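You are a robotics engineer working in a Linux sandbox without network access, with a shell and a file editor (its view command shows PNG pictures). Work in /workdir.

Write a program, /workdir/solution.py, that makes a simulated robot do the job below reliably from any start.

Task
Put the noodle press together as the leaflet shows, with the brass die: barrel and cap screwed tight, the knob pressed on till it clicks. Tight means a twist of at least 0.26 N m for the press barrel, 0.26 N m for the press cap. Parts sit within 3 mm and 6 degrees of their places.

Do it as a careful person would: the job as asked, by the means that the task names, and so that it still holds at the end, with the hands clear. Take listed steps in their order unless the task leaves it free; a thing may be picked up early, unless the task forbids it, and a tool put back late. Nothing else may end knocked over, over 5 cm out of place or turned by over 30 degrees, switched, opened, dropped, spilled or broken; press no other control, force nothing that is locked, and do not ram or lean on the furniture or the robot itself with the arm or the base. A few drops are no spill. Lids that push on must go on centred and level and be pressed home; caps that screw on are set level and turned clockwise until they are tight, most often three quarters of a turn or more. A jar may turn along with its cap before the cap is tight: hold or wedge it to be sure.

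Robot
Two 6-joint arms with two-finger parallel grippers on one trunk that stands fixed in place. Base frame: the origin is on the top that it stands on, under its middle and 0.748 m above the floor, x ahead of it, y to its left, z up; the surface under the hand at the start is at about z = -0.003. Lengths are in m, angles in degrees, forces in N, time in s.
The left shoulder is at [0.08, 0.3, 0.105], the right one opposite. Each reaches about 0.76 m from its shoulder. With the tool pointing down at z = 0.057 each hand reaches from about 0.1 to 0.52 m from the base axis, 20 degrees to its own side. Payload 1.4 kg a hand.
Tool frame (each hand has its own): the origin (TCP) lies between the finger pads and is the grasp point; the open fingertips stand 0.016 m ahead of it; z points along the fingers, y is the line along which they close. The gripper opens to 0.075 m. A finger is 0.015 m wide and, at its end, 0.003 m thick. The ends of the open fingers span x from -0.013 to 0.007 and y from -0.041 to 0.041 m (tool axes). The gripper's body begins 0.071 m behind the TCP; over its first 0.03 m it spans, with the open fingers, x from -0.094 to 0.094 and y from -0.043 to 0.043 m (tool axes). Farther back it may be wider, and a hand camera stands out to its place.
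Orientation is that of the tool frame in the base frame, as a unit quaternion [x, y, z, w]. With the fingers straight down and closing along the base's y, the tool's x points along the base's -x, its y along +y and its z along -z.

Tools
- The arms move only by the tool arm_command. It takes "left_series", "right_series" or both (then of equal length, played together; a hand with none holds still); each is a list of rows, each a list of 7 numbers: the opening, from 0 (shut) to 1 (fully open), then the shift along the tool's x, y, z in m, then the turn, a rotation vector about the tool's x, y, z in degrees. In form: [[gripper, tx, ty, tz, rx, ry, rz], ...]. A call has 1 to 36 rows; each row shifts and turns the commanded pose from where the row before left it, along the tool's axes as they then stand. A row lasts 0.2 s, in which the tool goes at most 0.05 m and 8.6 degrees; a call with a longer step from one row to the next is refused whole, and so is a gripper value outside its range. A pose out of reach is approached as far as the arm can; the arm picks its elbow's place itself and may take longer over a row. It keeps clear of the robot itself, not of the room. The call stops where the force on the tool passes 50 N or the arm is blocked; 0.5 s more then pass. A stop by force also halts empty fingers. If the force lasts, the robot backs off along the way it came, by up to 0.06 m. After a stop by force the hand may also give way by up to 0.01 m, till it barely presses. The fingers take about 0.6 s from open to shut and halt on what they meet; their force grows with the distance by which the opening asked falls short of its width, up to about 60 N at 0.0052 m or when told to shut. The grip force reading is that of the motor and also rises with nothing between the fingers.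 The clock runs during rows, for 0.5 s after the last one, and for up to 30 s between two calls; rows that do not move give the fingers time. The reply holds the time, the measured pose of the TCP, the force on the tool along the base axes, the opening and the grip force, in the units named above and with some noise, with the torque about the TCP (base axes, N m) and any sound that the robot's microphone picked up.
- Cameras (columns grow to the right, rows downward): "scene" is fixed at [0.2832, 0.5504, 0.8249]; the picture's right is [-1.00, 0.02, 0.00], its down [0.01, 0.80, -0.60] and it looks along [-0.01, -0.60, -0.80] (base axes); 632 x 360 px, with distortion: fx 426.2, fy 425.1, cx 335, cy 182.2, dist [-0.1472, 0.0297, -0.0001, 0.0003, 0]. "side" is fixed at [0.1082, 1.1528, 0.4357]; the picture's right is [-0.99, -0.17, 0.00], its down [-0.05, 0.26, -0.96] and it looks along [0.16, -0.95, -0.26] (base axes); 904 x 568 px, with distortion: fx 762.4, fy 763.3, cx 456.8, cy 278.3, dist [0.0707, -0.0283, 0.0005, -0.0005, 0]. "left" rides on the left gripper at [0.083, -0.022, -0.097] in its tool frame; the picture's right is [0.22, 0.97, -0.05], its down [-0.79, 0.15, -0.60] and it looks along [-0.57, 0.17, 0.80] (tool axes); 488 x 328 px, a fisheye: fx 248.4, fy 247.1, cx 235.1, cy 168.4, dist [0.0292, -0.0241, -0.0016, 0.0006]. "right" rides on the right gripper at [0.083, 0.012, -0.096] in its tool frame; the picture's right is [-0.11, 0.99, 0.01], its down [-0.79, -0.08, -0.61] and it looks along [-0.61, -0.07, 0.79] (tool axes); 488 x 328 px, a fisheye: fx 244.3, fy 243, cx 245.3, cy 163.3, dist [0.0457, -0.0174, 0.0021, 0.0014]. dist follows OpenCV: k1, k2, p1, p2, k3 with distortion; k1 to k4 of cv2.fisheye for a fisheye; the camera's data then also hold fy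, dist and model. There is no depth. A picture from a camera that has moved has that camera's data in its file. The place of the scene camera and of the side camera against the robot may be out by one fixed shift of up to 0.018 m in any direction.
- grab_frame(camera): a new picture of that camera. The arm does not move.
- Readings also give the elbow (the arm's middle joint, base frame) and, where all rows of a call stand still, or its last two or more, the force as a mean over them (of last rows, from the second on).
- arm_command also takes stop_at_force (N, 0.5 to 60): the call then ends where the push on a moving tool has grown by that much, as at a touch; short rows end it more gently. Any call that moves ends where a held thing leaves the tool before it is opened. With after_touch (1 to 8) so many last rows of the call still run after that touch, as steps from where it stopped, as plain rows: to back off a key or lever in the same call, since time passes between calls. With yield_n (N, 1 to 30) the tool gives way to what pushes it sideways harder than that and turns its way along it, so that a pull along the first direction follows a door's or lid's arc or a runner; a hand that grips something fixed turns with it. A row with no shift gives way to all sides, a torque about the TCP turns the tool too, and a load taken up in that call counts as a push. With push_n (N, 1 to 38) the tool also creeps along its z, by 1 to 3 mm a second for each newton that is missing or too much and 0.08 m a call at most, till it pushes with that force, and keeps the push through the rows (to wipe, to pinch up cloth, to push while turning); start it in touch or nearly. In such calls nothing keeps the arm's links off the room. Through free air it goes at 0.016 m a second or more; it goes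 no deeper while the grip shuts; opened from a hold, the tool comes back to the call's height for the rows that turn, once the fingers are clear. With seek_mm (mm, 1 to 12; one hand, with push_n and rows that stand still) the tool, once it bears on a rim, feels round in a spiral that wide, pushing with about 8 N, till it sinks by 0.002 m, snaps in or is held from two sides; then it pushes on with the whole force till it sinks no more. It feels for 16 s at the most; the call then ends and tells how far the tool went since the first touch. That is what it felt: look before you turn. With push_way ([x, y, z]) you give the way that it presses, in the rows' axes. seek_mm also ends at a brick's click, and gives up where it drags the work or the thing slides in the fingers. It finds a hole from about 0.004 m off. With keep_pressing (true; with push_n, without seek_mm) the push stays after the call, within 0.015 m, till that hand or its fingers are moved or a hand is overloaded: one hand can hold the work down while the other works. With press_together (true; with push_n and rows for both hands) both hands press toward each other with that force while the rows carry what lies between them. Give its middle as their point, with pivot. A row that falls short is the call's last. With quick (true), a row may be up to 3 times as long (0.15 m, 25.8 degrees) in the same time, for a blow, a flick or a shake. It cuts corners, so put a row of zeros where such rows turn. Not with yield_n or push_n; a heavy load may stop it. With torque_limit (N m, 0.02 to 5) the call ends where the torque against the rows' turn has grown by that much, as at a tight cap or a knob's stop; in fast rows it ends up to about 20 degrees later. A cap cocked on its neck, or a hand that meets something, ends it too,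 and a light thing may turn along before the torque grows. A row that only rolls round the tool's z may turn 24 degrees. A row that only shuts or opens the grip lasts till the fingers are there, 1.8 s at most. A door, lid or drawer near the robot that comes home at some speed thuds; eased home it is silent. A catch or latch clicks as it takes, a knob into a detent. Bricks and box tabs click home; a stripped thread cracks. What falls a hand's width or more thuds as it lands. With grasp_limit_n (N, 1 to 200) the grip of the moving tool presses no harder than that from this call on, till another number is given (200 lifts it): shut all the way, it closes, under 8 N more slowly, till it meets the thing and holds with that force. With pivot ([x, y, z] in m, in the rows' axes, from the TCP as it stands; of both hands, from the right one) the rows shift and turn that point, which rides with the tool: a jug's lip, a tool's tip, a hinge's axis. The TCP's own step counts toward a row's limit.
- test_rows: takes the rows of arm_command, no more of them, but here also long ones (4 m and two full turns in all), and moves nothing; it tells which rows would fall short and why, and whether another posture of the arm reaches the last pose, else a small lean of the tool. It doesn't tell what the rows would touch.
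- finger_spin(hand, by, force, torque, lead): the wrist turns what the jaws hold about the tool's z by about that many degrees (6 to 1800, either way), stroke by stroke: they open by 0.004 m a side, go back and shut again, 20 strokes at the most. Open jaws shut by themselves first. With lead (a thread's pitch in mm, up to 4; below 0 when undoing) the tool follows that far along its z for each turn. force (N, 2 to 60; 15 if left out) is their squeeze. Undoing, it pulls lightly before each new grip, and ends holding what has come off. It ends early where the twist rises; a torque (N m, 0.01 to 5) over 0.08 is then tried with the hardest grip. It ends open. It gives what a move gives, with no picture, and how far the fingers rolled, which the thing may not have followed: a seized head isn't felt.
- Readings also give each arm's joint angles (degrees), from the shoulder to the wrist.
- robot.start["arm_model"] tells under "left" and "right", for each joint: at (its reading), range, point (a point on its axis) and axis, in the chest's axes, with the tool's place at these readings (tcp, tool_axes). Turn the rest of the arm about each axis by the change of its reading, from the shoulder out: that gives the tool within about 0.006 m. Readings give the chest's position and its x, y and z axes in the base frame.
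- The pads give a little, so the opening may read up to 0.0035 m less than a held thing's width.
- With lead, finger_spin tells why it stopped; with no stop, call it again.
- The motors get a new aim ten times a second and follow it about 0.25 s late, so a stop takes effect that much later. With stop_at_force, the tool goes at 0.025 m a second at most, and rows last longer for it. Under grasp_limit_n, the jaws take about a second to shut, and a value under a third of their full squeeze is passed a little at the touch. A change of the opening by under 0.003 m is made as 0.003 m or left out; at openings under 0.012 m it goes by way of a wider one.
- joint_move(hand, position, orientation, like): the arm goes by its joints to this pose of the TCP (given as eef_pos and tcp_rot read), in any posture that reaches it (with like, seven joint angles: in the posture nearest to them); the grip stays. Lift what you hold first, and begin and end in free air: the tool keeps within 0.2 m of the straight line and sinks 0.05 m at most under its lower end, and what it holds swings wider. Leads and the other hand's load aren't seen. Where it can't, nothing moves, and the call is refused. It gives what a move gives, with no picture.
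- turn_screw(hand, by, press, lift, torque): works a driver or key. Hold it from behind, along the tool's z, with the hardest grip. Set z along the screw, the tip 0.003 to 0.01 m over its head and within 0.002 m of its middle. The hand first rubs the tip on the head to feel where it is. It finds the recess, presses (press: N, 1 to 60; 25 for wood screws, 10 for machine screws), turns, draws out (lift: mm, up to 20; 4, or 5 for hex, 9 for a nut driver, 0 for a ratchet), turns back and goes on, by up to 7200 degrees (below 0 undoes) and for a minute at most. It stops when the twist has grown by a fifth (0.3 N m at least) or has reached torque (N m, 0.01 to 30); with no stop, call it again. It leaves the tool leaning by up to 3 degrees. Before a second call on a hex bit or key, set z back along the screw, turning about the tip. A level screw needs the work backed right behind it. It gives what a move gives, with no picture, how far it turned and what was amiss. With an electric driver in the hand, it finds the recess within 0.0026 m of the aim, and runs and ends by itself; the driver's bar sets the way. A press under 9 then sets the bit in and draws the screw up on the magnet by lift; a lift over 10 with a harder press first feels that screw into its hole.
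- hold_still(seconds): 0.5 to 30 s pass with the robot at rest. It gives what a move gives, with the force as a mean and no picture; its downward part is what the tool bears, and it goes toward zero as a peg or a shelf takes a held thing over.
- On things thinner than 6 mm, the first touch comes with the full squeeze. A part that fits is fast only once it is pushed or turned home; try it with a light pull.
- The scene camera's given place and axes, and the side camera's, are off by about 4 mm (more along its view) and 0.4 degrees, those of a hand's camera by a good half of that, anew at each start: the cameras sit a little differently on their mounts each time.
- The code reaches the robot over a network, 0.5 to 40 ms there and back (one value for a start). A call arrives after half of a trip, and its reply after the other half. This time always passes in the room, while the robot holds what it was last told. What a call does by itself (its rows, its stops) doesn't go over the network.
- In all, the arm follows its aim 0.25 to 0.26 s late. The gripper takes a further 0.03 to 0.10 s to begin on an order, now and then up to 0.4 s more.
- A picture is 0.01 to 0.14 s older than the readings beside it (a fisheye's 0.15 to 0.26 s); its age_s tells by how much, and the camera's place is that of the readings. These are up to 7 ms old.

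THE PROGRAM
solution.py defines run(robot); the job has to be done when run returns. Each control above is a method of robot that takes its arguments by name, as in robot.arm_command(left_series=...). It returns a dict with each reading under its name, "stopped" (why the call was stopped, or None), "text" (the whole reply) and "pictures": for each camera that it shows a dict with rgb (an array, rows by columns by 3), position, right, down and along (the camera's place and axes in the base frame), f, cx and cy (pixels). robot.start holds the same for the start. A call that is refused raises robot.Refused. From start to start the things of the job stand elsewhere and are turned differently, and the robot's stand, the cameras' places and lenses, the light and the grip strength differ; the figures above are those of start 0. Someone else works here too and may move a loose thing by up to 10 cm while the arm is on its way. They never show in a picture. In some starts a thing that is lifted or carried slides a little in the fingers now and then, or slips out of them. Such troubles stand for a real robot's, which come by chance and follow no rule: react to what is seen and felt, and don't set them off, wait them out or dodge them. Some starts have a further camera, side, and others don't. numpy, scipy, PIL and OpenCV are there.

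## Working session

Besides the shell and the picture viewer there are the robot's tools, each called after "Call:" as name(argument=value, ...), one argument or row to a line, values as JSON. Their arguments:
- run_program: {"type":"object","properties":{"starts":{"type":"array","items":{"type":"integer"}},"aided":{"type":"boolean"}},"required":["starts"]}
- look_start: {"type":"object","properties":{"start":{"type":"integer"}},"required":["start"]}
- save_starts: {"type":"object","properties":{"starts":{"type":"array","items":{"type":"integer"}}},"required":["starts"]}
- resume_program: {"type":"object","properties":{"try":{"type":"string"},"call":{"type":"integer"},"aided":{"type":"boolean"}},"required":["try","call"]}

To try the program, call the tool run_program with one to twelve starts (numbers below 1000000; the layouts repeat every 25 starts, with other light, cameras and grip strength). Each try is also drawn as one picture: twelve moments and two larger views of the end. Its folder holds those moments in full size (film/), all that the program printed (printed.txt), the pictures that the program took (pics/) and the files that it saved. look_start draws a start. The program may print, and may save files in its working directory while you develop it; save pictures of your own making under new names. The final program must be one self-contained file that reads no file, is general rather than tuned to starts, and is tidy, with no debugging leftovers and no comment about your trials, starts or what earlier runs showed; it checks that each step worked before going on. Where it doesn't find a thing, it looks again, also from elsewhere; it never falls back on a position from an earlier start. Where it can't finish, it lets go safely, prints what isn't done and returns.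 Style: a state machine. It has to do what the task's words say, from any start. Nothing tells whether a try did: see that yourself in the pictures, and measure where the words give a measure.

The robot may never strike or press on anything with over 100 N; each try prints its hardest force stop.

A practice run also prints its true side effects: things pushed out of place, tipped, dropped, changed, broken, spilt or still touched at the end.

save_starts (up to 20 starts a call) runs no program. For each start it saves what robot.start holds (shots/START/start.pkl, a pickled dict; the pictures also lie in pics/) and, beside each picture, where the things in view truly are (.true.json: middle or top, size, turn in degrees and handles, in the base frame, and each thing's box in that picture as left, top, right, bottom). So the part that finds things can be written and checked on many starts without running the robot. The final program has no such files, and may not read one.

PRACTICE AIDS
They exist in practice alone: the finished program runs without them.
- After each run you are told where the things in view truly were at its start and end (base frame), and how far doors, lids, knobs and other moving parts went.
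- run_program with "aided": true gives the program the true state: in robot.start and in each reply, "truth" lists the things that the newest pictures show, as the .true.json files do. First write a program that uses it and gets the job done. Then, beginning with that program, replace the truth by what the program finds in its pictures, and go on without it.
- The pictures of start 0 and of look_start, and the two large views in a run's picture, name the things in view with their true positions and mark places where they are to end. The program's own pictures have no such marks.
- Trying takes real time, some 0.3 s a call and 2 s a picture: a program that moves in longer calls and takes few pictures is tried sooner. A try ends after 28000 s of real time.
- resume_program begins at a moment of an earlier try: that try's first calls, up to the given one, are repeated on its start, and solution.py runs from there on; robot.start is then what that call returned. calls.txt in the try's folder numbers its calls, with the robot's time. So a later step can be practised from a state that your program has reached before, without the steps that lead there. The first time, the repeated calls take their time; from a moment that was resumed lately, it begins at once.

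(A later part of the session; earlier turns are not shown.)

```bash
cd /workdir && cat src/p5_hand.py src/p6_plan.py
```

```text
# -------------------------------------------------------------------------------------- arms

class Trouble(Exception):
    """A step did not work."""


class Lost(Trouble):
    """A thing is not where it was."""

    def __init__(self, name, how="is not where it was"):
        super().__init__(f"the {name} {how}")
        self.name = name


class Arm:
    """The kinematics of one arm, from the robot's own model."""
    USED = [0, 1, 3, 4, 5, 6]
    LINK_WEIGHTS = np.array([14.0, 10.0, 4.4, 3.9, 6.9])
    MARGIN = 2.5 * DEG

    def __init__(self, model, chest):
        self.rest = np.array(model["at"])[self.USED] * DEG
        self.low, self.high = np.array(model["range"])[self.USED].T * DEG
        self.points = np.array(model["point"])[self.USED] + chest
        self.axes = np.array(model["axis"])[self.USED]
        self.axes /= norm(self.axes, axis=1, keepdims=True)
        self.tool = frame(np.add(model["tcp"], chest), rotation(rotation_vector(np.array(model["tool_axes"]).T)))
        self.foot = self.points[0] * [1, 1, 0]

    def forward(self, joints):
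        """The tool's pose, its Jacobian and the places of the joints."""
        link, axes, points = np.eye(4), np.zeros((6, 3)), np.zeros((6, 3))
        for i, angle in enumerate(joints - self.rest):
            axes[i], points[i] = link[:3, :3] @ self.axes[i], transform(link, self.points[i])
            turn = rotation(self.axes[i] * angle)
            link = link @ frame(self.points[i] - turn @ self.points[i], turn)
        pose = link @ self.tool
        return pose, np.vstack([np.cross(axes, pose[:3, 3] - points).T, axes.T]), points

    def posture(self, joints, way):
        pose, jacobian, points = self.forward(joints)
        masses = np.array([points[1:3].mean(0), points[2:4].mean(0), points[4], points[5],
                           transform(pose, [-0.04, 0, -0.09])])
        carried = self.LINK_WEIGHTS * (np.arange(5) >= np.arange(6)[:, None] - 1)
        levers = carried @ masses - carried.sum(1, keepdims=True) * points
        return Posture(pose, joints, jacobian, (np.cross(UP, levers) * jacobian[3:].T).sum(1), way)

    def solve(self, pose, joints=None, margin=MARGIN):
        """Joint angles that give the pose, or None."""
        if joints is None:
            joints = np.array([0, 15, 85, 55, 90, 0]) * DEG
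            joints[0] = bearing(pose[:3, 3] - self.foot) * self.axes[0, 2]
        low = np.maximum(self.low + margin, [-np.inf, -np.inf, 22 * DEG + 2 * margin, -np.inf, -np.inf, -np.inf])
        scale = np.repeat([1, 0.2], 3)
        for _ in range(25):
            reached, jacobian, _ = self.forward(joints)
            miss, jacobian = difference(pose, reached) * scale, jacobian * scale[:, None]
            if norm(miss) < 0.02 * MM:
                return joints
            damping = (1e-6 + 0.02 * miss @ miss) * np.eye(6)
            step = jacobian.T @ np.linalg.solve(jacobian @ jacobian.T + damping, miss)
            joints = np.clip(joints + step / max(1, 2 * np.abs(step).max()), low, self.high - margin)
        return None


def camera_frame(picture):
    axes = np.array([picture["right"], picture["down"], picture["along"]], float).T
    return frame(picture["position"], rotation(rotation_vector(axes)))


class Hand:
    """Moves one arm.  All poses given to it are true ones: it allows for the estimated errors of
    the readings, for how far the arm trails and, when asked to push, for the joints' softness."""
    OPEN = 0.075
    STIFFNESS = np.array([350, 400, 350, 12, 10, 10.0])    # N m a radian
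    MOST_BEND = 25 * DEG                                    # of a joint; with more, the arm counts as blocked

    def __init__(self, robot, side, arm, world):
        self.robot, self.side, self.arm, self.world = robot, side, arm, world
        self.opening = self.OPEN
        self.way = np.zeros(6)         # as in Posture
        self.trim = np.zeros(6)        # by which the commands lead the tool
        self.load = np.zeros(6)        # the force and torque that the tool is to exert
        self.drag = 0.0                # the upward force that is read on the way down through free air
        self.clicked = False
        self._read(robot.start)
        self.aim = self.posture.joints
        self.command = self.posture.pose

    def _read(self, reply):
        side = self.side
        pose = frame(reply[side + "_eef_pos"], Rotation.from_quat(reply[side + "_tcp_rot"]).as_matrix())
        joints = np.array(reply[side + "_joint angles"])[Arm.USED] * DEG
        reached, jacobian, _ = self.arm.forward(joints)
        miss = difference(pose, reached) * np.repeat([1, 0.4], 3)
        self.posture = self.arm.posture(joints + np.linalg.lstsq(jacobian, miss, rcond=0.01)[0], self.way)
        self.gap = reply[side + "_finger_gap"]
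        self.force = np.array(reply[side + "_force"])
        self.moment = np.array(reply[side + "_moment"])
        self.clicked |= any(sound in str(reply.get("heard")) for sound in ("click", "snap"))

    @property
    def pose(self):
        return self.world.tool(self.side, self.posture)

    @property
    def position(self):
        return self.pose[:3, 3]

    @property
    def goal(self):
        """The pose that the tool was last sent to."""
        return self.world.tool(self.side, self.arm.posture(self.aim, self.way))

    def bearing(self, point):
        return bearing(point - self.arm.foot)

    def distance(self, point):
        return norm((point - self.arm.foot)[:2])

    def joints_for(self, pose, near=None, margin=Arm.MARGIN):
        """Joint readings at which the tool truly has this pose, or None."""
        joints = self.arm.solve(pose, margin=-3 * DEG) if near is None else near
        for limit in (-3 * DEG, margin):
            if joints is None:
                break
            error = self.world.tool_error(self.side, self.arm.posture(joints, self.way))
            joints = self.arm.solve(moved(pose, -error), joints, limit)
        return joints

    def reaches(self, pose, margin=1.2 * Arm.MARGIN):
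        return self.joints_for(pose, margin=margin) is not None

    def _send(self, commands, **options):
        """Plays commanded poses as rows."""
        rows = []
        for command in commands:
            step = difference(command, self.command)
            count = int(max(norm(step[:3]) / 0.048, norm(step[3:]) / (8.4 * DEG))) + 1
            for _ in range(count):
                back = self.command[:3, :3].T
                rows.append(np.r_[self.opening / self.OPEN, back @ step[:3] / count,
                                  back @ step[3:] / count / DEG].tolist())
                self.command = moved(self.command, step / count)
        for first in range(0, len(rows), 36):
            reply = self.robot.arm_command(**{self.side + "_series": rows[first:first + 36]}, **options)
            self._read(reply)
            stopped = reply["stopped"] or "".join(line for line in reply["text"].splitlines() if "out of reach" in line)
            if stopped:
                self.aim, self.load = self.posture.joints, np.zeros(6)
                self.command = self.posture.pose if reply["stopped"] else moved(self.posture.pose, self.trim)
            for name in self.world.carried_by(self.side):
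                if self.gap < 3 * MM or "left the tool" in stopped:
                    raise Lost(name, "has slipped out of the fingers")
            if stopped:
                raise Trouble(stopped)

    def _drive(self, path, load=np.zeros(6), rest=1):
        """Follows joint angles, one set a row, while the force and torque that the tool
        is to exert change evenly to load."""
        commands = []
        for i, joints in enumerate(path):
            self.way = np.clip(self.way + (joints - self.aim) / (0.3 * DEG), -1, 1)
            self.aim = joints
            exerted = self.load + (load - self.load) * (i + 1) / len(path)
            bend = self.arm.forward(joints)[1].T @ exerted / self.STIFFNESS
            room = np.where(bend > 0, self.arm.high - joints, joints - self.arm.low) - 2 * DEG
            bend /= max(1, *np.abs(bend) / np.clip(room, 0.1 * DEG, self.MOST_BEND))
            commands.append(moved(self.arm.forward(joints + bend)[0], self.trim))
        self.load = load
        self._send(commands + commands[-1:] * rest)

    def follow(self, poses, **options):
        path = [self.aim]
        for pose in poses:
            joints = self.joints_for(pose, path[-1])
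            if joints is not None:
                path.append(joints)
            elif pose is poses[-1]:
                raise Trouble(f"the {self.side} hand cannot reach its goal")
        self._drive(path[1:], **options)

    def line(self, start, end, step):
        """Poses from start to end; long ways curve round the foot of the arm."""
        swing = wrapped(self.bearing(end[:3, 3]) - self.bearing(start[:3, 3]))
        rest = difference(turned_about(end, self.arm.foot, -swing * UP), start)
        length = norm(rest[:3]) + abs(swing) * self.distance(end[:3, 3])
        count = int(max(length / step, norm(difference(end, start)[3:]) / (3.5 * step))) + 1
        return [turned_about(moved(start, rest * share), self.arm.foot, swing * share * UP)
                for share in np.arange(1, count + 1) / count]

    def move(self, *poses, step=0.035, **options):
        """Goes through the poses, at most step a row."""
        starts = (self.goal, *poses)
        self.follow([p for start, end in zip(starts, poses) for p in self.line(start, end, step)], **options)

    def catch_up(self):
        """In free air: makes up for it if the tool has come to rest far from its goal."""
        miss = difference(self.goal, self.pose)
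        if norm(miss[:3]) > 10 * MM or norm(miss[3:]) > 3 * DEG:
            self.trim += miss
            self.follow([self.goal], rest=2)

    def _steps_down(self, pose, point, step):
        """Goes down to the pose, steering a point of the tool onto its plumb line.
        Yields after each step how far that point has stayed behind."""
        height = max(0, self.goal[2, 3] - pose[2, 3])
        for left in np.linspace(height, 0, int(height / step) + 2)[1:]:
            goal = shifted(pose, left * UP)
            self.follow([goal], rest=0)
            miss = transform(goal, point) - transform(self.pose, point)
            yield -miss[2]
            self.trim[:2] += np.clip(0.5 * miss[:2], -MM, MM)

    def settle(self, pose, point=np.zeros(3)):
        """Comes down to a pose in free air, learning how far the arm trails on that way."""
        self.move(shifted(pose, 26 * MM * UP), shifted(pose, 7 * MM * UP), step=0.008)
        miss = difference(self.goal, self.pose)
        if miss[2] < -12 * MM:
            raise Trouble(f"something holds up the {self.side} hand")
        self.trim += miss
        self.drag = self.force[2]
        for lag in self._steps_down(pose, point, 1.6 * MM):
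            self.trim[2] -= np.clip(0.4 * lag, -0.7 * MM, 0.7 * MM)

    def lower(self, pose, point=np.zeros(3), step=1.3 * MM, give=3.5 * MM):
        """Goes on down to the pose, unless something holds it back by about give; tells if so."""
        for lag in self._steps_down(pose, point, step):
            if lag > give or lag > 0.35 * give and self.force[2] > self.drag + 1.3 * give / MM:
                return True
            if lag < 0.3 * MM:
                self.drag = max(self.drag, self.force[2])
        return False

    def grip(self, opening, force=200):
        self.opening = float(np.clip(opening, 0, self.OPEN))
        self._send([self.command] * 3, grasp_limit_n=force)

    def look(self):
        picture = self.robot.grab_frame(camera=self.side)["pictures"][self.side]
        self.posture = self.arm.posture(self.posture.joints, self.way)
        self.posture.pose = camera_frame(picture) @ inverse(self.world.mounts[self.side])
        view = View(picture, self.side, self.posture, self.world.mount(self.side), self.gap)
        self.world.begin(view)
        return view


# ---------------------------------------------------------------------------------- planning

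class Part:
    """How a part is held and where it goes, given in mm and degrees."""

    def __init__(self, width, holds, leans, mouth, inside, rest, seat, guide="stand", firm_hold=None):
        self.width = width * MM                # between the fingers
        self.holds = np.array(holds) * MM      # heights of the fingertips over its foot, the best first
        self.leans = np.array(leans) * DEG     # of the fingers, the best first
        self.firm_hold = firm_hold and firm_hold * MM    # the hold for fastening it, if it is fastened
        self.guide = guide                     # what it goes into or over
        # Heights of its foot on the press:
        self.mouth = mouth * MM                # where it meets its guide
        self.inside = inside * MM              # from where on it can only go on to its place
        self.rest = rest * MM                  # where it rests by its own weight
        self.seat = seat * MM                  # where it is home


PARTS = {
    "die": Part(42.3, [1.5], [12, 18, 24, 30, 36, 41], 96.7, 98.5, 92, 92),
    "barrel": Part(46.9, [35, 60], [20, 26, 32, 38, 44, 50], 99, 95, 92.3, 86.3, firm_hold=35),
    "piston": Part(9.1, [84, 70, 56], [36, 42, 48, 54], 180, 175, 100, 100, "barrel"),
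    "cap": Part(55.4, [1.5], [26, 30, 34, 38, 41], 228.5, 210, 175.7, 169.7, "piston", firm_hold=-2),
    "knob": Part(43.3, [13], [32, 36, 40, 44, 47], 228.5, 221, 216, 215, "piston", firm_hold=13),
}
FINGERTIPS = np.array([(4, 0, 17.6), (-6.2, 0, 16.3)]) * MM
GRIPPER_BALLS = np.array([(-60, 25, -92, 33), (-60, -25, -92, 33), (-12, 25, -88, 28), (-12, -25, -88, 28),
                          (40, 0, -100, 22), (-44, 0, -140, 40), (-44, 0, -195, 48), (-44, 0, -245, 48)]) * MM
FINGER_BALLS = np.array([(-1, 2, 11, 6), (-8, 4, -8, 14), (-20, 12, -35, 26)]) * MM
# As the left hand meets them: the robot's middle, the foot of its own arm, and the other arm when parked.
ROBOT_POSTS = np.array([(0, 0, 0.05, 1), (0.06, 0.3, 0.06, 0.15), (0.06, -0.3, 0.08, 0.42), (0.02, -0.25, 0.08, 0.42)])


def holding_pose(foot, hold, toward, lean):
    """The tool round a part, its fingertips that high over the ground under the part."""
    axes = leaning(toward, lean)
    pinch = axes @ [-1 * MM, 0, 12 * MM if hold < 5 * MM else 4 * MM]
    return frame(foot - pinch * [1, 1, 0] + (hold - (FINGERTIPS @ axes[2]).min()) * UP, axes)


def facing(pose):
    """The heading of a tool whose closing line is about level."""
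    return bearing(np.cross(pose[:3, 1], UP))


def stand_off(pose, share=1.0):
    """A pose clear of the part that this pose would hold, with the part in full view."""
    return shifted(pose, share * (0.05 * UP - 0.06 * heading(facing(pose))))


@dataclass
class Grasp:
    hand: Hand
    foot: np.ndarray       # of the part, as planned
    hold: float
    toward: float
    lean: float
    opening: float         # of the fingers as they come down
    cost: float

    def pose(self, foot):
        return holding_pose(foot, self.hold, self.toward, self.lean)


def stretch(hand, place):
    """The cost of working far out."""
    return max(0, hand.distance(place) - 0.48) / 0.02


def cheapest(grasps):
    return min(grasps, key=lambda grasp: grasp.cost, default=None)


class Planner:
    """Finds poses and ways that the arms reach and that keep clear of the things."""

    def __init__(self, world):
        self.world = world
        self.missing = {}      # for a lost thing, the post that it is likely to be in
        self.bumps = []        # of the ground round the part that is to be taken
        self.shunned = []      # headings from which the fingers have missed that part

    def _posts(self, hand, but):
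        """Upright cylinders round all that stands about: x, y, radius, top."""
        world = self.world
        posts = [*ROBOT_POSTS * [1, np.sign(hand.arm.foot[1]), 1, 1], *self.missing.values()]
        posts += [(x, y, 3 * MM, world.table + TRAY_RIM) for x, y, _ in self.bumps]
        for name in world.standing():
            if name != but:
                x, y, z = world.position(name)
                corners = [(0.086, 0.01), (0.072, 0.08), (0.033, 0.083), (0.024, 0.09)] if name == "stand" \
                    else SHAPES[name].solids[0].corners
                posts += [(x, y, r * world.size, z + h * world.size) for r, h in corners if r * h > 0]
        return np.array(posts)

    def clearance(self, hand, poses, but=None, gap=None):
        """The least distance that a hand, with what it holds, keeps from things in these poses."""
        fingers = FINGER_BALLS + [0, (gap or hand.gap) / 2, 0, 0]
        body = [*GRIPPER_BALLS, (*self.world.mount(hand.side)[:3, 3], 24 * MM)]
        balls = [*body, *fingers, *(fingers * [1, -1, 1, 1])]
        for name in self.world.carried_by(hand.side):
            balls.append((*transform(self.world.place(name), 0.012 * UP), SHAPES[name].radius))
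        balls, posts = np.array(balls), self._posts(hand, but)
        centres = np.array([transform(pose, balls[:, :3]) for pose in poses])[:, :, None]
        beside = norm(centres[..., :2] - posts[:, :2], axis=-1) - posts[:, 2]
        above = centres[..., 2] - posts[:, 3]
        from_posts = np.hypot(np.maximum(beside, 0), np.maximum(above, 0)) - balls[:, 3:]
        from_table = centres[:, :len(body), 0, 2] - balls[:len(body), 3] - self.world.table - TRAY_FLOOR
        return min(from_posts.min(), 2 * from_table.min())

    @staticmethod
    def raised(hand, pose, height=0.0):
        """The nearest pose within reach at that height or more: drawn in, or leaning more."""
        inward = -heading(hand.bearing(pose[:3, 3]))
        pose = shifted(pose, max(0, height - pose[2, 3]) * UP)
        changes = [(back, lean) for back in (0, 3, 6, 10, 15, -3, -6, -10) for lean in (0, 8, 16, 24, 32)]
        for back, lean in sorted(changes, key=lambda change: 3 * abs(change[0]) + change[1]):
            other = moved(pose, np.r_[0.01 * back * inward, np.cross(UP, inward) * lean * DEG])
            if hand.reaches(other):
                return other
        return pose

    def route(self, hand, goal):
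        """Poses that lead to the goal over whatever stands between."""
        start, routes = hand.pose, []
        wanted = min(0.035, self.clearance(hand, [start, goal]) - 2 * MM)
        lowest = max(start[2, 3], goal[2, 3])
        for height in [lowest, *np.arange(lowest + 0.03, 0.36, 0.03)]:
            stops = [start, self.raised(hand, start, height), self.raised(hand, goal, height), goal]
            across = self.clearance(hand, hand.line(*stops[1:3], 0.015))
            ends = self.clearance(hand, hand.line(*stops[:2], 0.015) + hand.line(*stops[2:], 0.015))
            routes.append((min(across - 0.035, ends - wanted, 0), stops[1:]))
            if routes[-1][0] == 0:
                break
        return max(routes, key=lambda route: round(route[0], 3))[1]

    def vantage(self, hand, place, toward, lean):
        """The lowest clear pose over a place from which a hand overlooks the table; or None."""
        for height in np.arange(0.2, 0.36, 0.03):
            pose = self.raised(hand, frame(place * [1, 1, 0], leaning(toward, lean)), height)
            if hand.reaches(pose) and self.clearance(hand, [pose]) > 0.02:
                return pose
        return None

    def on_press(self, height):
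        return self.world.position("stand") + height * self.world.size * UP

    def grasp(self, hand, name, foot, hold, lean):
        """The best grasp of a part at a place with this hold and lean; or None."""
        opening = PARTS[name].width * self.world.size + 0.012 if hold < TRAY_RIM else Hand.OPEN
        grasps = []
        for swing in sorted(np.arange(-90, 91, 15) * DEG, key=abs):
            toward = hand.bearing(foot) + swing
            pose = holding_pose(foot, hold, toward, lean)
            poses = [pose, shifted(pose, 0.03 * UP), stand_off(pose)]
            room = self.clearance(hand, poses, but=name, gap=opening)
            if room > 0 and all(hand.reaches(p, 4 * DEG) for p in poses):
                cramped = max(0, 0.02 - room) / 0.004
                cramped += 5 * sum(abs(wrapped(toward - other)) < 25 * DEG for other in self.shunned)
                cost = cramped + abs(swing) / (30 * DEG) + stretch(hand, foot)
                grasps.append(Grasp(hand, foot, hold, toward, lean, opening, cost))
                if not cramped:
                    break
        return cheapest(grasps)

    def delivers(self, hand, name, hold, lean):
        """Whether a hand that holds a part so can bring it over its place on the press."""
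        foot = self.on_press(PARTS[name].mouth + 0.015)
        return hand.reaches(holding_pose(foot, hold, hand.bearing(foot), lean - 2 * DEG), 4 * DEG)

    def grasp_for_press(self, hands, name):
        """The best grasp with which a part goes straight to the press; or None."""
        part, grasps = PARTS[name], []
        for hand, (i, hold), (j, lean) in product(hands, enumerate(part.holds), enumerate(part.leans)):
            if self.delivers(hand, name, hold, lean):
                grasp = self.grasp(hand, name, self.world.position(name), hold, lean)
                if grasp:
                    grasps.append(replace(grasp, cost=grasp.cost + 2.5 * i + j + stretch(hand, self.on_press(0))))
        return cheapest(grasps)

    def grasp_on_press(self, hand, name):
        """The grasp with which a hand works on a part that is on the press."""
        part, foot = PARTS[name], self.world.position(name)
        lean = next((lean for lean in part.leans if self.delivers(hand, name, part.holds[0], lean)), part.leans[-1])
        return Grasp(hand, foot, part.firm_hold or part.holds[0], hand.bearing(foot), lean, Hand.OPEN, 0.0)

    def relay(self, hands, name, spots):
        """Grasps for taking a part and for leaving it on one of the spots, where the hand that is
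        nearest to the press gets at it well; or None."""
        hold, foot = PARTS[name].holds[0], self.world.position(name)
        giver, taker = (min(hands, key=lambda hand: hand.distance(place)) for place in (foot, self.on_press(0)))
        spots = [spot for spot in spots
                 if norm(spot - foot) > 0.04 and taker.distance(spot) < max(0.5, taker.distance(foot) - 0.03)]
        spots.sort(key=lambda spot: abs(taker.distance(spot) - 0.38))
        for lean in np.array([20, 8, 32]) * DEG:
            take = self.grasp(giver, name, foot, hold, lean)
            for spot in spots[:200:20] if take else []:
                leave = self.grasp(giver, name, spot, hold, lean)
                if leave:
                    return take, leave
        return None
```

```bash
cd /workdir && cat src/p7_job.py
```

```text
# ----------------------------------------------------------------------------------- the job

class State(Enum):
    SURVEY = auto()        # look over the table and find everything
    CHOOSE = auto()        # decide what is needed next
    SEARCH = auto()        # look for a thing that is missing
    PLAN = auto()          # look at the part from above and choose a grasp
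    TAKE = auto()
    SET_DOWN = auto()      # stand the part on a tray again
    CARRY = auto()         # bring it to the press
    INSERT = auto()
    RELEASE = auto()
    CHECK = auto()         # see how the part sits on the press
    SCREW = auto()         # the barrel or the cap, till it is tight
    PRESS = auto()         # the knob, till it clicks
    FINISH = auto()
    END = auto()


# Where a hand looks from: heading from its arm's foot (degrees, outward), distance, lean (degrees).
PARK = (55, 0.2, 18)
SWEEPS = ([(0, 0.28, 16), (-25, 0.36, 22), (-45, 0.27, 15), (-60, 0.16, 18), (-20, 0.16, 18), (20, 0.16, 18), PARK],
          [(-15, 0.24, 15), (-40, 0.4, 24), (-62, 0.25, 16), (-40, 0.12, 20), (0, 0.12, 20), (80, 0.2, 18), PARK])
PECKS = np.array([(0, 0), (-1.5, 0), (1.5, 0), (-3, 0), (3, 0), (0, 1.5), (0, -1.5)]) * MM    # ahead, aside
SLIDE_DOUBT = np.r_[4 * MM, 0.5 * MM, 4 * MM, 1.5 * DEG, 7 * DEG, 1.5 * DEG]    # of a part in the fingers
NUDGE_DOUBT = np.r_[8 * MM, 8 * MM, 0, 0, 0, 12 * DEG]                          # of a thing on the table
STUCK_DOUBT = np.r_[2 * MM, 2 * MM, 10 * MM, 5 * DEG, 5 * DEG, 0]               # of a part short of its seat
SEATED_DOUBT = np.r_[0.5 * MM, 0.5 * MM, 2 * MM, 0.4 * DEG, 0.4 * DEG, 0]
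SNUG_TWIST, TIGHT_TWIST = 0.22, 0.52     # N m as read, which takes in some 0.1 of the joints' friction
RELAY_COST = 4.5
MOST_TROUBLES = 10                       # with one part


class Job:
    """The state machine.  Each state is a method that returns the next one or raises Trouble,
    after which CHOOSE decides afresh from what the hand holds and what is known."""

    def __init__(self, robot):
        self.robot, start = robot, robot.start
        arms = {side: Arm(start["arm_model"][side], np.array(start["chest position"])) for side in SIDES}
        self.world = World({side: inverse(arms[side].tool) @ camera_frame(start["pictures"][side]) for side in SIDES})
        self.hands = [Hand(robot, side, arms[side], self.world) for side in SIDES]
        self.planner = Planner(self.world)
        self.hand = self.hands[0]      # the one at work
        self.todo = list(PARTS)
        self.fastened = set()
        self.troubles = 0
        self.grasp = None              # with which the part is taken
        self.leave = None              # with which it can be set down
        self.onward = None             # the state that deals with it while it is held

    @property
    def name(self):
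        """The part whose turn it is."""
        return self.todo[0]

    @property
    def part(self):
        return PARTS[self.name]

    def run(self):
        state = State.SURVEY
        while state is not State.END:
            try:
                state = getattr(self, state.name.lower())()
            except (Trouble, self.robot.Refused) as trouble:
                print(f"{state.name}: {trouble}")
                if isinstance(trouble, Lost):
                    self.forget(trouble.name)
                elif self.onward is State.CARRY:
                    self.onward = State.SET_DOWN
                self.troubles += 1
                state = State.CHOOSE if self.troubles < MOST_TROUBLES + 4 else State.END
        print(f"Not done: {', '.join(self.todo)}." if self.todo else "The press is together.")

    # Looking

    def forget(self, name):
        riders = self.world.carried_by("stand") if name == "stand" else []
        top = max([SHAPES[name].height] + [PARTS[rider].rest + SHAPES[rider].height for rider in riders])
        x, y = self.world.pose(name, self.hand.posture)[:2, 3]
        self.planner.missing[name] = (x, y, 0.12, self.world.table + top * self.world.size)
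        self.planner.shunned.clear()
        del self.world.things[name]

    def look(self):
        """A picture, with the fingers or what they hold fitted to it."""
        world, view = self.world, self.hand.look()
        if self.hand.gap > 0.072:
            world.fit(view, ["fingers"])
        for name in world.carried_by(self.hand.side):
            slides = np.outer([0.012, 0.024, 0.036], -UP @ self.hand.pose[:3, :3])
            seen = world.track(view, [name], SLIDE_DOUBT, slides) >= PLAINLY
            slid = norm(world.value(name)[:3]) > 0.01 or norm(world.value(name)[3:]) > 12 * DEG
            if self.onward is State.CARRY and (slid or not seen):
                raise Trouble(f"the {name} has slid in the fingers")
        return view

    def look_at(self, name):
        """Makes sure where a thing is.  The press is fitted as a whole, or else without its newest part."""
        view, choices = self.look(), [[name]]
        press = ["stand"] + self.world.carried_by("stand")
        if name in press:
            choices = [press, [other for other in press if other != self.name]]
        if all(self.world.track(view, names, NUDGE_DOUBT) < PLAINLY for names in choices):
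            raise Lost(choices[0][0])
        return view

    def look_round(self):
        """Makes sure where the part is, and that its neighbours have stayed where they were."""
        world, view = self.world, self.look_at(self.name)
        for other in world.carried_by("table") if self.troubles < MOST_TROUBLES / 2 else []:
            if (other in self.todo[1:] and norm(world.position(other) - world.position(self.name)) < 0.22
                    and world.outline(view, [other]).share > 0.7 and world.track(view, [other], NUDGE_DOUBT) < 0.35):
                raise Lost(other)
        return view

    def go(self, pose, **options):
        self.hand.move(*self.planner.route(self.hand, self.planner.raised(self.hand, pose)), rest=2, **options)
        self.hand.catch_up()

    def post(self, outward, distance, lean):
        toward = outward * DEG * np.sign(self.hand.arm.foot[1])
        return self.planner.vantage(self.hand, self.hand.arm.foot + distance * heading(toward), toward, lean * DEG)

    def vantages(self, place):
        """Poses from which the hand looks down at a place from several sides."""
        back = np.clip(self.hand.distance(place) - 0.14, 0, 0.1)
        poses = [self.planner.vantage(self.hand, place - back * heading(toward), toward, 16 * DEG)
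                 for toward in self.hand.bearing(place) + np.array([0, 35, -35]) * DEG]
        return [pose for pose in poses if pose is not None]

    def park(self):
        pose = self.post(*PARK)
        if pose is None:
            raise Trouble(f"the {self.hand.side} hand has no room to stand aside")
        self.go(pose)

    def use(self, hand):
        """Only one hand at a time is over the work."""
        if hand is not self.hand:
            self.park()
            self.hand = hand

    def nearest(self, place):
        return min(self.hands, key=lambda hand: hand.distance(place))

    def views_from(self, poses):
        views = []
        for pose in poses:
            if pose is not None:
                self.go(pose)
                views.append(self.look())
        return views

    def views_of(self, place):
        if self.hand.distance(place) > 0.55:
            self.use(self.nearest(place))
        return self.views_from(self.vantages(place))

    def sweep(self, posts):
        views = []
        for hand in sorted(self.hands, key=lambda hand: hand is not self.hand):
            self.use(hand)
            views += self.views_from([self.post(*post) for post in posts])
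        return views

    # Handling

    def upright(self, foot, toward, share=1.0):
        """The tool's pose that has the held part's foot at a place, and that share of its tilt undone."""
        place, axes = self.world.place(self.name), leaning(toward, self.grasp.lean)
        axes = rotation(share * turn_between(axes @ place[:3, 2], UP)) @ axes
        return frame(foot - axes @ place[:3, 3], axes)

    def over(self, height, swing=0.0, offset=(0, 0), guide=None):
        """The tool's pose that has the held part at a height on the press, in line with its guide."""
        foot, guide = self.planner.on_press(height), guide or self.part.guide
        foot[:2] = transform(self.world.pose(guide), UP * SHAPES[guide].height)[:2]
        toward = self.hand.bearing(foot) + swing
        return self.upright(foot + rotation(UP * toward) @ [*offset, 0], toward)

    def held_foot(self):
        return self.world.place(self.name)[:3, 3]

    def height(self):
        """Of the part's foot on the press, as in PARTS."""
        return (self.world.pose(self.name, self.hand.posture)[2, 3] - self.world.table) / self.world.size

    def after_touch(self):
        """A touch may have shifted the press, and the part in the fingers."""
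        self.world.loosen("stand", NUDGE_DOUBT / 4)
        for name in self.world.carried_by(self.hand.side):
            self.world.loosen(name, SLIDE_DOUBT / 6)

    def close(self, force):
        self.hand.grip(0, force)
        if abs(self.hand.gap - self.part.width * self.world.size) > 2.5 * MM:
            raise Trouble(f"the fingers have missed the {self.name}")

    def let_go(self, opening):
        """Stops pressing before the fingers open, or they would drag the work along."""
        self.hand.follow([self.hand.pose] * 3)
        if opening > self.hand.gap + 0.02:
            self.hand.grip(self.hand.gap + 0.012)
        self.hand.grip(opening)

    def step_back(self):
        hand = self.hand
        away = self.planner.raised(hand, stand_off(shifted(hand.pose, -0.015 * UP)))
        hand.move(shifted(hand.pose, 0.012 * UP), away, step=0.015)
        hand.grip(Hand.OPEN)

    def twist(self, axis):
        """The torque against a clockwise turn about an upright axis through this point."""
        return (self.hand.moment + np.cross(self.hand.position - axis, self.hand.force))[2]

    def around(self, swing, lift=0.0):
        """The tool round the part on the press, swung about its axis."""
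        foot = self.world.position(self.name)
        return replace(self.grasp, toward=self.hand.bearing(foot) + swing).pose(foot + lift * UP)

    def grip_on_press(self, swing, force):
        now = wrapped(facing(self.hand.pose) - facing(self.around(0)))
        self.hand.move(*[self.around(angle, 0.012) for angle in np.linspace(now, swing, 8)], rest=2)
        self.look_at(self.name)
        self.hand.settle(self.around(swing))
        self.close(force)

    def stroke(self, widest, step, push, most):
        """Swings back, grips the part and turns it clockwise, at most till the twist is that much;
        returns the twist.  The push holds the stand fast on the table."""
        hand = self.hand
        swings = [swing for swing in np.arange(-widest, widest + DEG, 5 * DEG)
                  if all(hand.reaches(self.around(swing, lift), 5 * DEG) for lift in (0, 0.016))]
        if len(swings) < 4:
            raise Trouble(f"the hand has no room to turn the {self.name}")
        self.grip_on_press(swings[-1], 35 + push)
        span = swings[-1] - swings[0]
        start, axis, load = hand.goal, self.world.position(self.name), np.r_[-push * UP, 0, 0, 0]
        self.after_touch()
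        self.world.loosen(self.name, SEATED_DOUBT / 3)
        hand.follow([start] * 3, load=load)
        for angle in np.linspace(0, span, round(span / step) + 1)[1:]:
            hand.move(turned_about(start, axis, -angle * UP), load=load, rest=0)
            twist = self.twist(axis)
            if twist > most - 0.04:
                hand.follow([hand.goal], load=load, rest=3)
                twist = (twist + self.twist(axis)) / 2
                if twist > most:
                    break
        self.let_go(Hand.OPEN)
        return twist

    # The states

    def survey(self):
        for hand in self.hands:
            toward = hand.bearing(hand.position)
            hand.move(frame(hand.arm.foot + 0.3 * heading(toward) + 0.2 * UP, leaning(toward, 16 * DEG)))
        views = self.sweep(SWEEPS[0])
        for name in ("stand", "barrel", "piston", "cap", "knob", "die"):
            find(self.world, views, name)
        return State.CHOOSE

    def choose(self):
        world = self.world
        holding = any(world.carried_by(side) for side in SIDES)
        if holding:
            self.use(self.grasp.hand)
            if self.onward is not State.CARRY:
                return self.onward
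        elif self.hand.opening < Hand.OPEN:
            self.let_go(self.grasp.opening)
            self.step_back()
        if not self.todo or self.troubles >= MOST_TROUBLES:
            return State.SET_DOWN if holding else State.FINISH
        if self.planner.missing or "stand" not in world.things or self.name not in world.things:
            return State.SEARCH
        if holding:
            return State.CARRY
        return State.CHECK if self.name in world.carried_by("stand") else State.PLAN

    def search(self):
        """Looks where the thing was, then all over the table, then round each of the other things."""
        world, missing = self.world, self.planner.missing
        name = next(name for name in ("stand", *missing, self.name) if name not in world.things)
        near = np.r_[missing[name][:2], 0] if name in missing else None
        found = near is not None and find(world, self.views_of(near), name, near)
        if not found and name in ("stand", self.name):
            views = chain(map(self.sweep, SWEEPS), map(self.views_of, map(world.position, world.carried_by("table"))))
            if not any(find(world, some, name, near) for some in views):
                self.troubles += MOST_TROUBLES // 2
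                raise Trouble(f"the {name} is nowhere to be seen")
        missing.pop(name, None)
        return State.CHOOSE

    def plan(self):
        """A part that is awkward to take to the press is first set down at a better place."""
        world, planner, name = self.world, self.planner, self.name
        for other in world.carried_by("table"):
            world.loosen(other, NUDGE_DOUBT / 8)
        likely = planner.grasp_for_press(self.hands, name)
        self.use(likely.hand if likely and likely.cost < RELAY_COST else self.nearest(world.position(name)))
        poses = self.vantages(world.position(name))
        if poses:
            self.go(poses[int(self.troubles) % len(poses)])
        ground = Ground(world, self.look_round(), world.position(name))
        planner.bumps = ground.bumps() if self.troubles < MOST_TROUBLES / 2 else []
        grasp = planner.grasp_for_press(self.hands, name)
        relay = planner.relay(self.hands, name, ground.bare_spots(0.04))
        if relay and (not grasp or relay[0].cost + RELAY_COST * (1 + self.troubles / 3) < grasp.cost):
            self.grasp, self.leave, self.onward = *relay, State.SET_DOWN
        elif grasp:
            self.grasp, self.onward = grasp, State.CARRY
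            self.leave = grasp if name in world.carried_by("table") else self.leave
        else:
            raise Trouble(f"no hand gets at the {name}")
        return State.TAKE

    def take(self):
        world, name, grasp, hand = self.world, self.name, self.grasp, self.grasp.hand
        self.use(hand)
        self.planner.shunned.append(grasp.toward)
        self.go(stand_off(grasp.pose(world.position(name))))
        self.look_round()
        hand.move(stand_off(grasp.pose(world.position(name)), 0.6), step=0.015, rest=2)
        self.look_round()
        hand.grip(grasp.opening)
        hand.settle(shifted(grasp.pose(world.position(name)), 0.011 * UP))
        self.look_round()
        pose = grasp.pose(world.position(name))
        if hand.lower(pose, step=1.6 * MM) and hand.position[2] > pose[2, 3] + 4 * MM:
            raise Trouble(f"the fingers meet something beside the {name}")
        self.close(30)
        self.planner.shunned.clear()
        place = inverse(hand.pose) @ world.pose(name)
        tilt = np.arctan2(place[0, 2], place[2, 2])
        world.put(name, hand.side, frame(place[:3, 3] * [1, 0, 1], rotation([0, tilt, 0])), SLIDE_DOUBT / 3)
        hand.move(shifted(hand.pose, 0.025 * UP), step=0.01, rest=2)
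        self.look()
        return State.CHOOSE

    def set_down(self):
        """The last part of the way is by touch, as the part may hang lower than it seems."""
        hand, name, spot = self.hand, self.name, self.leave.foot

        def above(height):
            for share in (1, 0.7, 0.4, 0):
                pose = self.upright(spot, self.leave.toward, share)
                if hand.reaches(pose) and self.planner.clearance(hand, [pose]) > 0:
                    break
            return shifted(pose, height * UP)

        if norm(difference(above(0.025), hand.pose) * np.repeat([1, 0.2], 3)) > 0.04:
            self.go(above(0.05), step=0.015)
            self.look()
            hand.settle(above(0.03), self.held_foot())
        hand.lower(above(-0.01), self.held_foot(), step=2 * MM)
        self.world.put(name, "table", frame(spot - self.world.table * UP), [3 * MM, 3 * MM, 0.3 * MM, 0, 0, 0])
        self.let_go(self.leave.opening)
        self.step_back()
        self.troubles += 0.5
        return State.CHOOSE

    def carry(self):
        """Ends with looks from two sides, as one picture tells distance poorly.
        The piston hangs so low that the press shows only from some way back."""
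        def short_of_press(back, swing):
            pose = self.over(self.part.mouth + 0.018, swing)
            return shifted(pose, -back * heading(facing(pose)))

        back = 0.1 if self.name == "piston" else 0
        self.go(shifted(short_of_press(max(back, 0.07), 0), 4 * MM * UP), step=0.02)
        self.look_at("stand")
        for swing in (-35 * DEG, 35 * DEG):
            poses = (short_of_press(back, share * swing) for share in (1, 0.6))
            for pose in [pose for pose in poses if self.hand.reaches(pose)][:1]:
                self.hand.move(pose, step=0.02, rest=2)
                self.look_at("stand")
        return State.INSERT

    def insert(self):
        """Where the part meets a rim it is lifted and tried again a little to one side."""
        hand, part = self.hand, self.part
        for offset in PECKS:
            hand.settle(self.over(part.mouth + 6 * MM, offset=offset), self.held_foot())
            self.look_at("stand")
            touched = hand.lower(self.over(part.inside - 0.012, offset=offset), self.held_foot())
            self.after_touch()
            if self.height() < part.inside:
                break
        else:
            raise Trouble(f"the {self.name} does not go on")
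        self.onward = State.RELEASE
        if not touched or self.height() > part.rest + 0.01:
            bottom = self.over(part.rest - 6 * MM, offset=offset, guide="stand")
            hand.lower(bottom, self.held_foot(), step=3 * MM, give=6 * MM)
        return State.RELEASE

    def release(self):
        self.world.put(self.name, "stand", frame(UP * self.part.rest), SEATED_DOUBT)
        self.after_touch()
        self.let_go(Hand.OPEN)
        self.step_back()
        return State.CHECK

    def check(self):
        """What looks amiss is looked at from two more sides before it counts."""
        world, name, part = self.world, self.name, self.part
        self.use(self.nearest(world.position(name)))
        self.grasp = self.planner.grasp_on_press(self.hand, name)
        before = world.saved()
        for swing in np.array([0, 30, -30]) * DEG:
            world.restore(before)
            if swing or norm(self.hand.position - world.position(name)) > 0.18:
                self.go(stand_off(self.around(swing)))
            seen = world.track(self.look_at(name), [name], STUCK_DOUBT) > 0.4
            resting = world.pose(name)[2, 2] > np.cos(3.5 * DEG) and self.height() < part.rest + 3 * MM
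            if seen and resting:
                break
        if name == "knob" and any(hand.clicked for hand in self.hands):
            self.fastened.add(name)
        if name not in self.fastened:
            if not seen:
                raise Lost(name, "is not on the press")
            if not resting:
                print(f"CHECK: the {name} sits askew and is put on anew")
                self.troubles += 1
                return State.PLAN
            if part.firm_hold:
                return State.PRESS if name == "knob" else State.SCREW
        elif self.height() > part.seat + 3 * MM:
            self.fastened.remove(name)
            raise Trouble(f"the {name} is fast short of its seat")
        world.loosen("piston", SEATED_DOUBT / 2)
        self.todo.pop(0)
        self.troubles = 0
        for hand in self.hands:
            hand.clicked = False
        return State.CHOOSE

    def screw(self):
        """Long strokes run the thread down; a slow one with a fresh grip makes it tight.
        If the stand turns along before that, the next stroke pushes harder."""
        twist, push = 0.0, 28
        for _ in range(24):
            if twist < SNUG_TWIST:
                twist = self.stroke(60 * DEG, 12 * DEG, 12, SNUG_TWIST)
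                continue
            twist = self.stroke(15 * DEG, 3 * DEG, push, TIGHT_TWIST)
            if twist > TIGHT_TWIST - 0.06:
                self.fastened.add(self.name)
                break
            push = min(push + 6, 40)
        self.step_back()
        if self.name not in self.fastened:
            raise Trouble(f"the {self.name} does not get tight")
        return State.CHECK

    def press(self):
        """Pushes a little ahead, too: that spares the wrist."""
        hand = self.hand
        self.grip_on_press(0, 60)
        self.after_touch()
        pose, way = hand.pose, 0.1 * heading(facing(hand.pose)) - UP
        for force in range(10, 65, 5):
            hand.follow([pose] * 2, load=np.r_[force * way, 0, 0, 0], rest=2)
            if hand.clicked or hand.force[2] > 42:
                break
        hand.follow([pose] * 4)
        self.let_go(Hand.OPEN)
        self.step_back()
        if not hand.clicked:
            self.troubles += 2
            raise Trouble("the knob does not click")
        return State.CHECK

    def finish(self):
        self.park()
        return State.END


def run(robot):
    Job(robot).run()
```

```bash
cd /workdir && cat src_026/p*.py > solution.py && python3 -m py_compile solution.py && wc solution.py
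```

```text
 1750 10162 85383 solution.py
```

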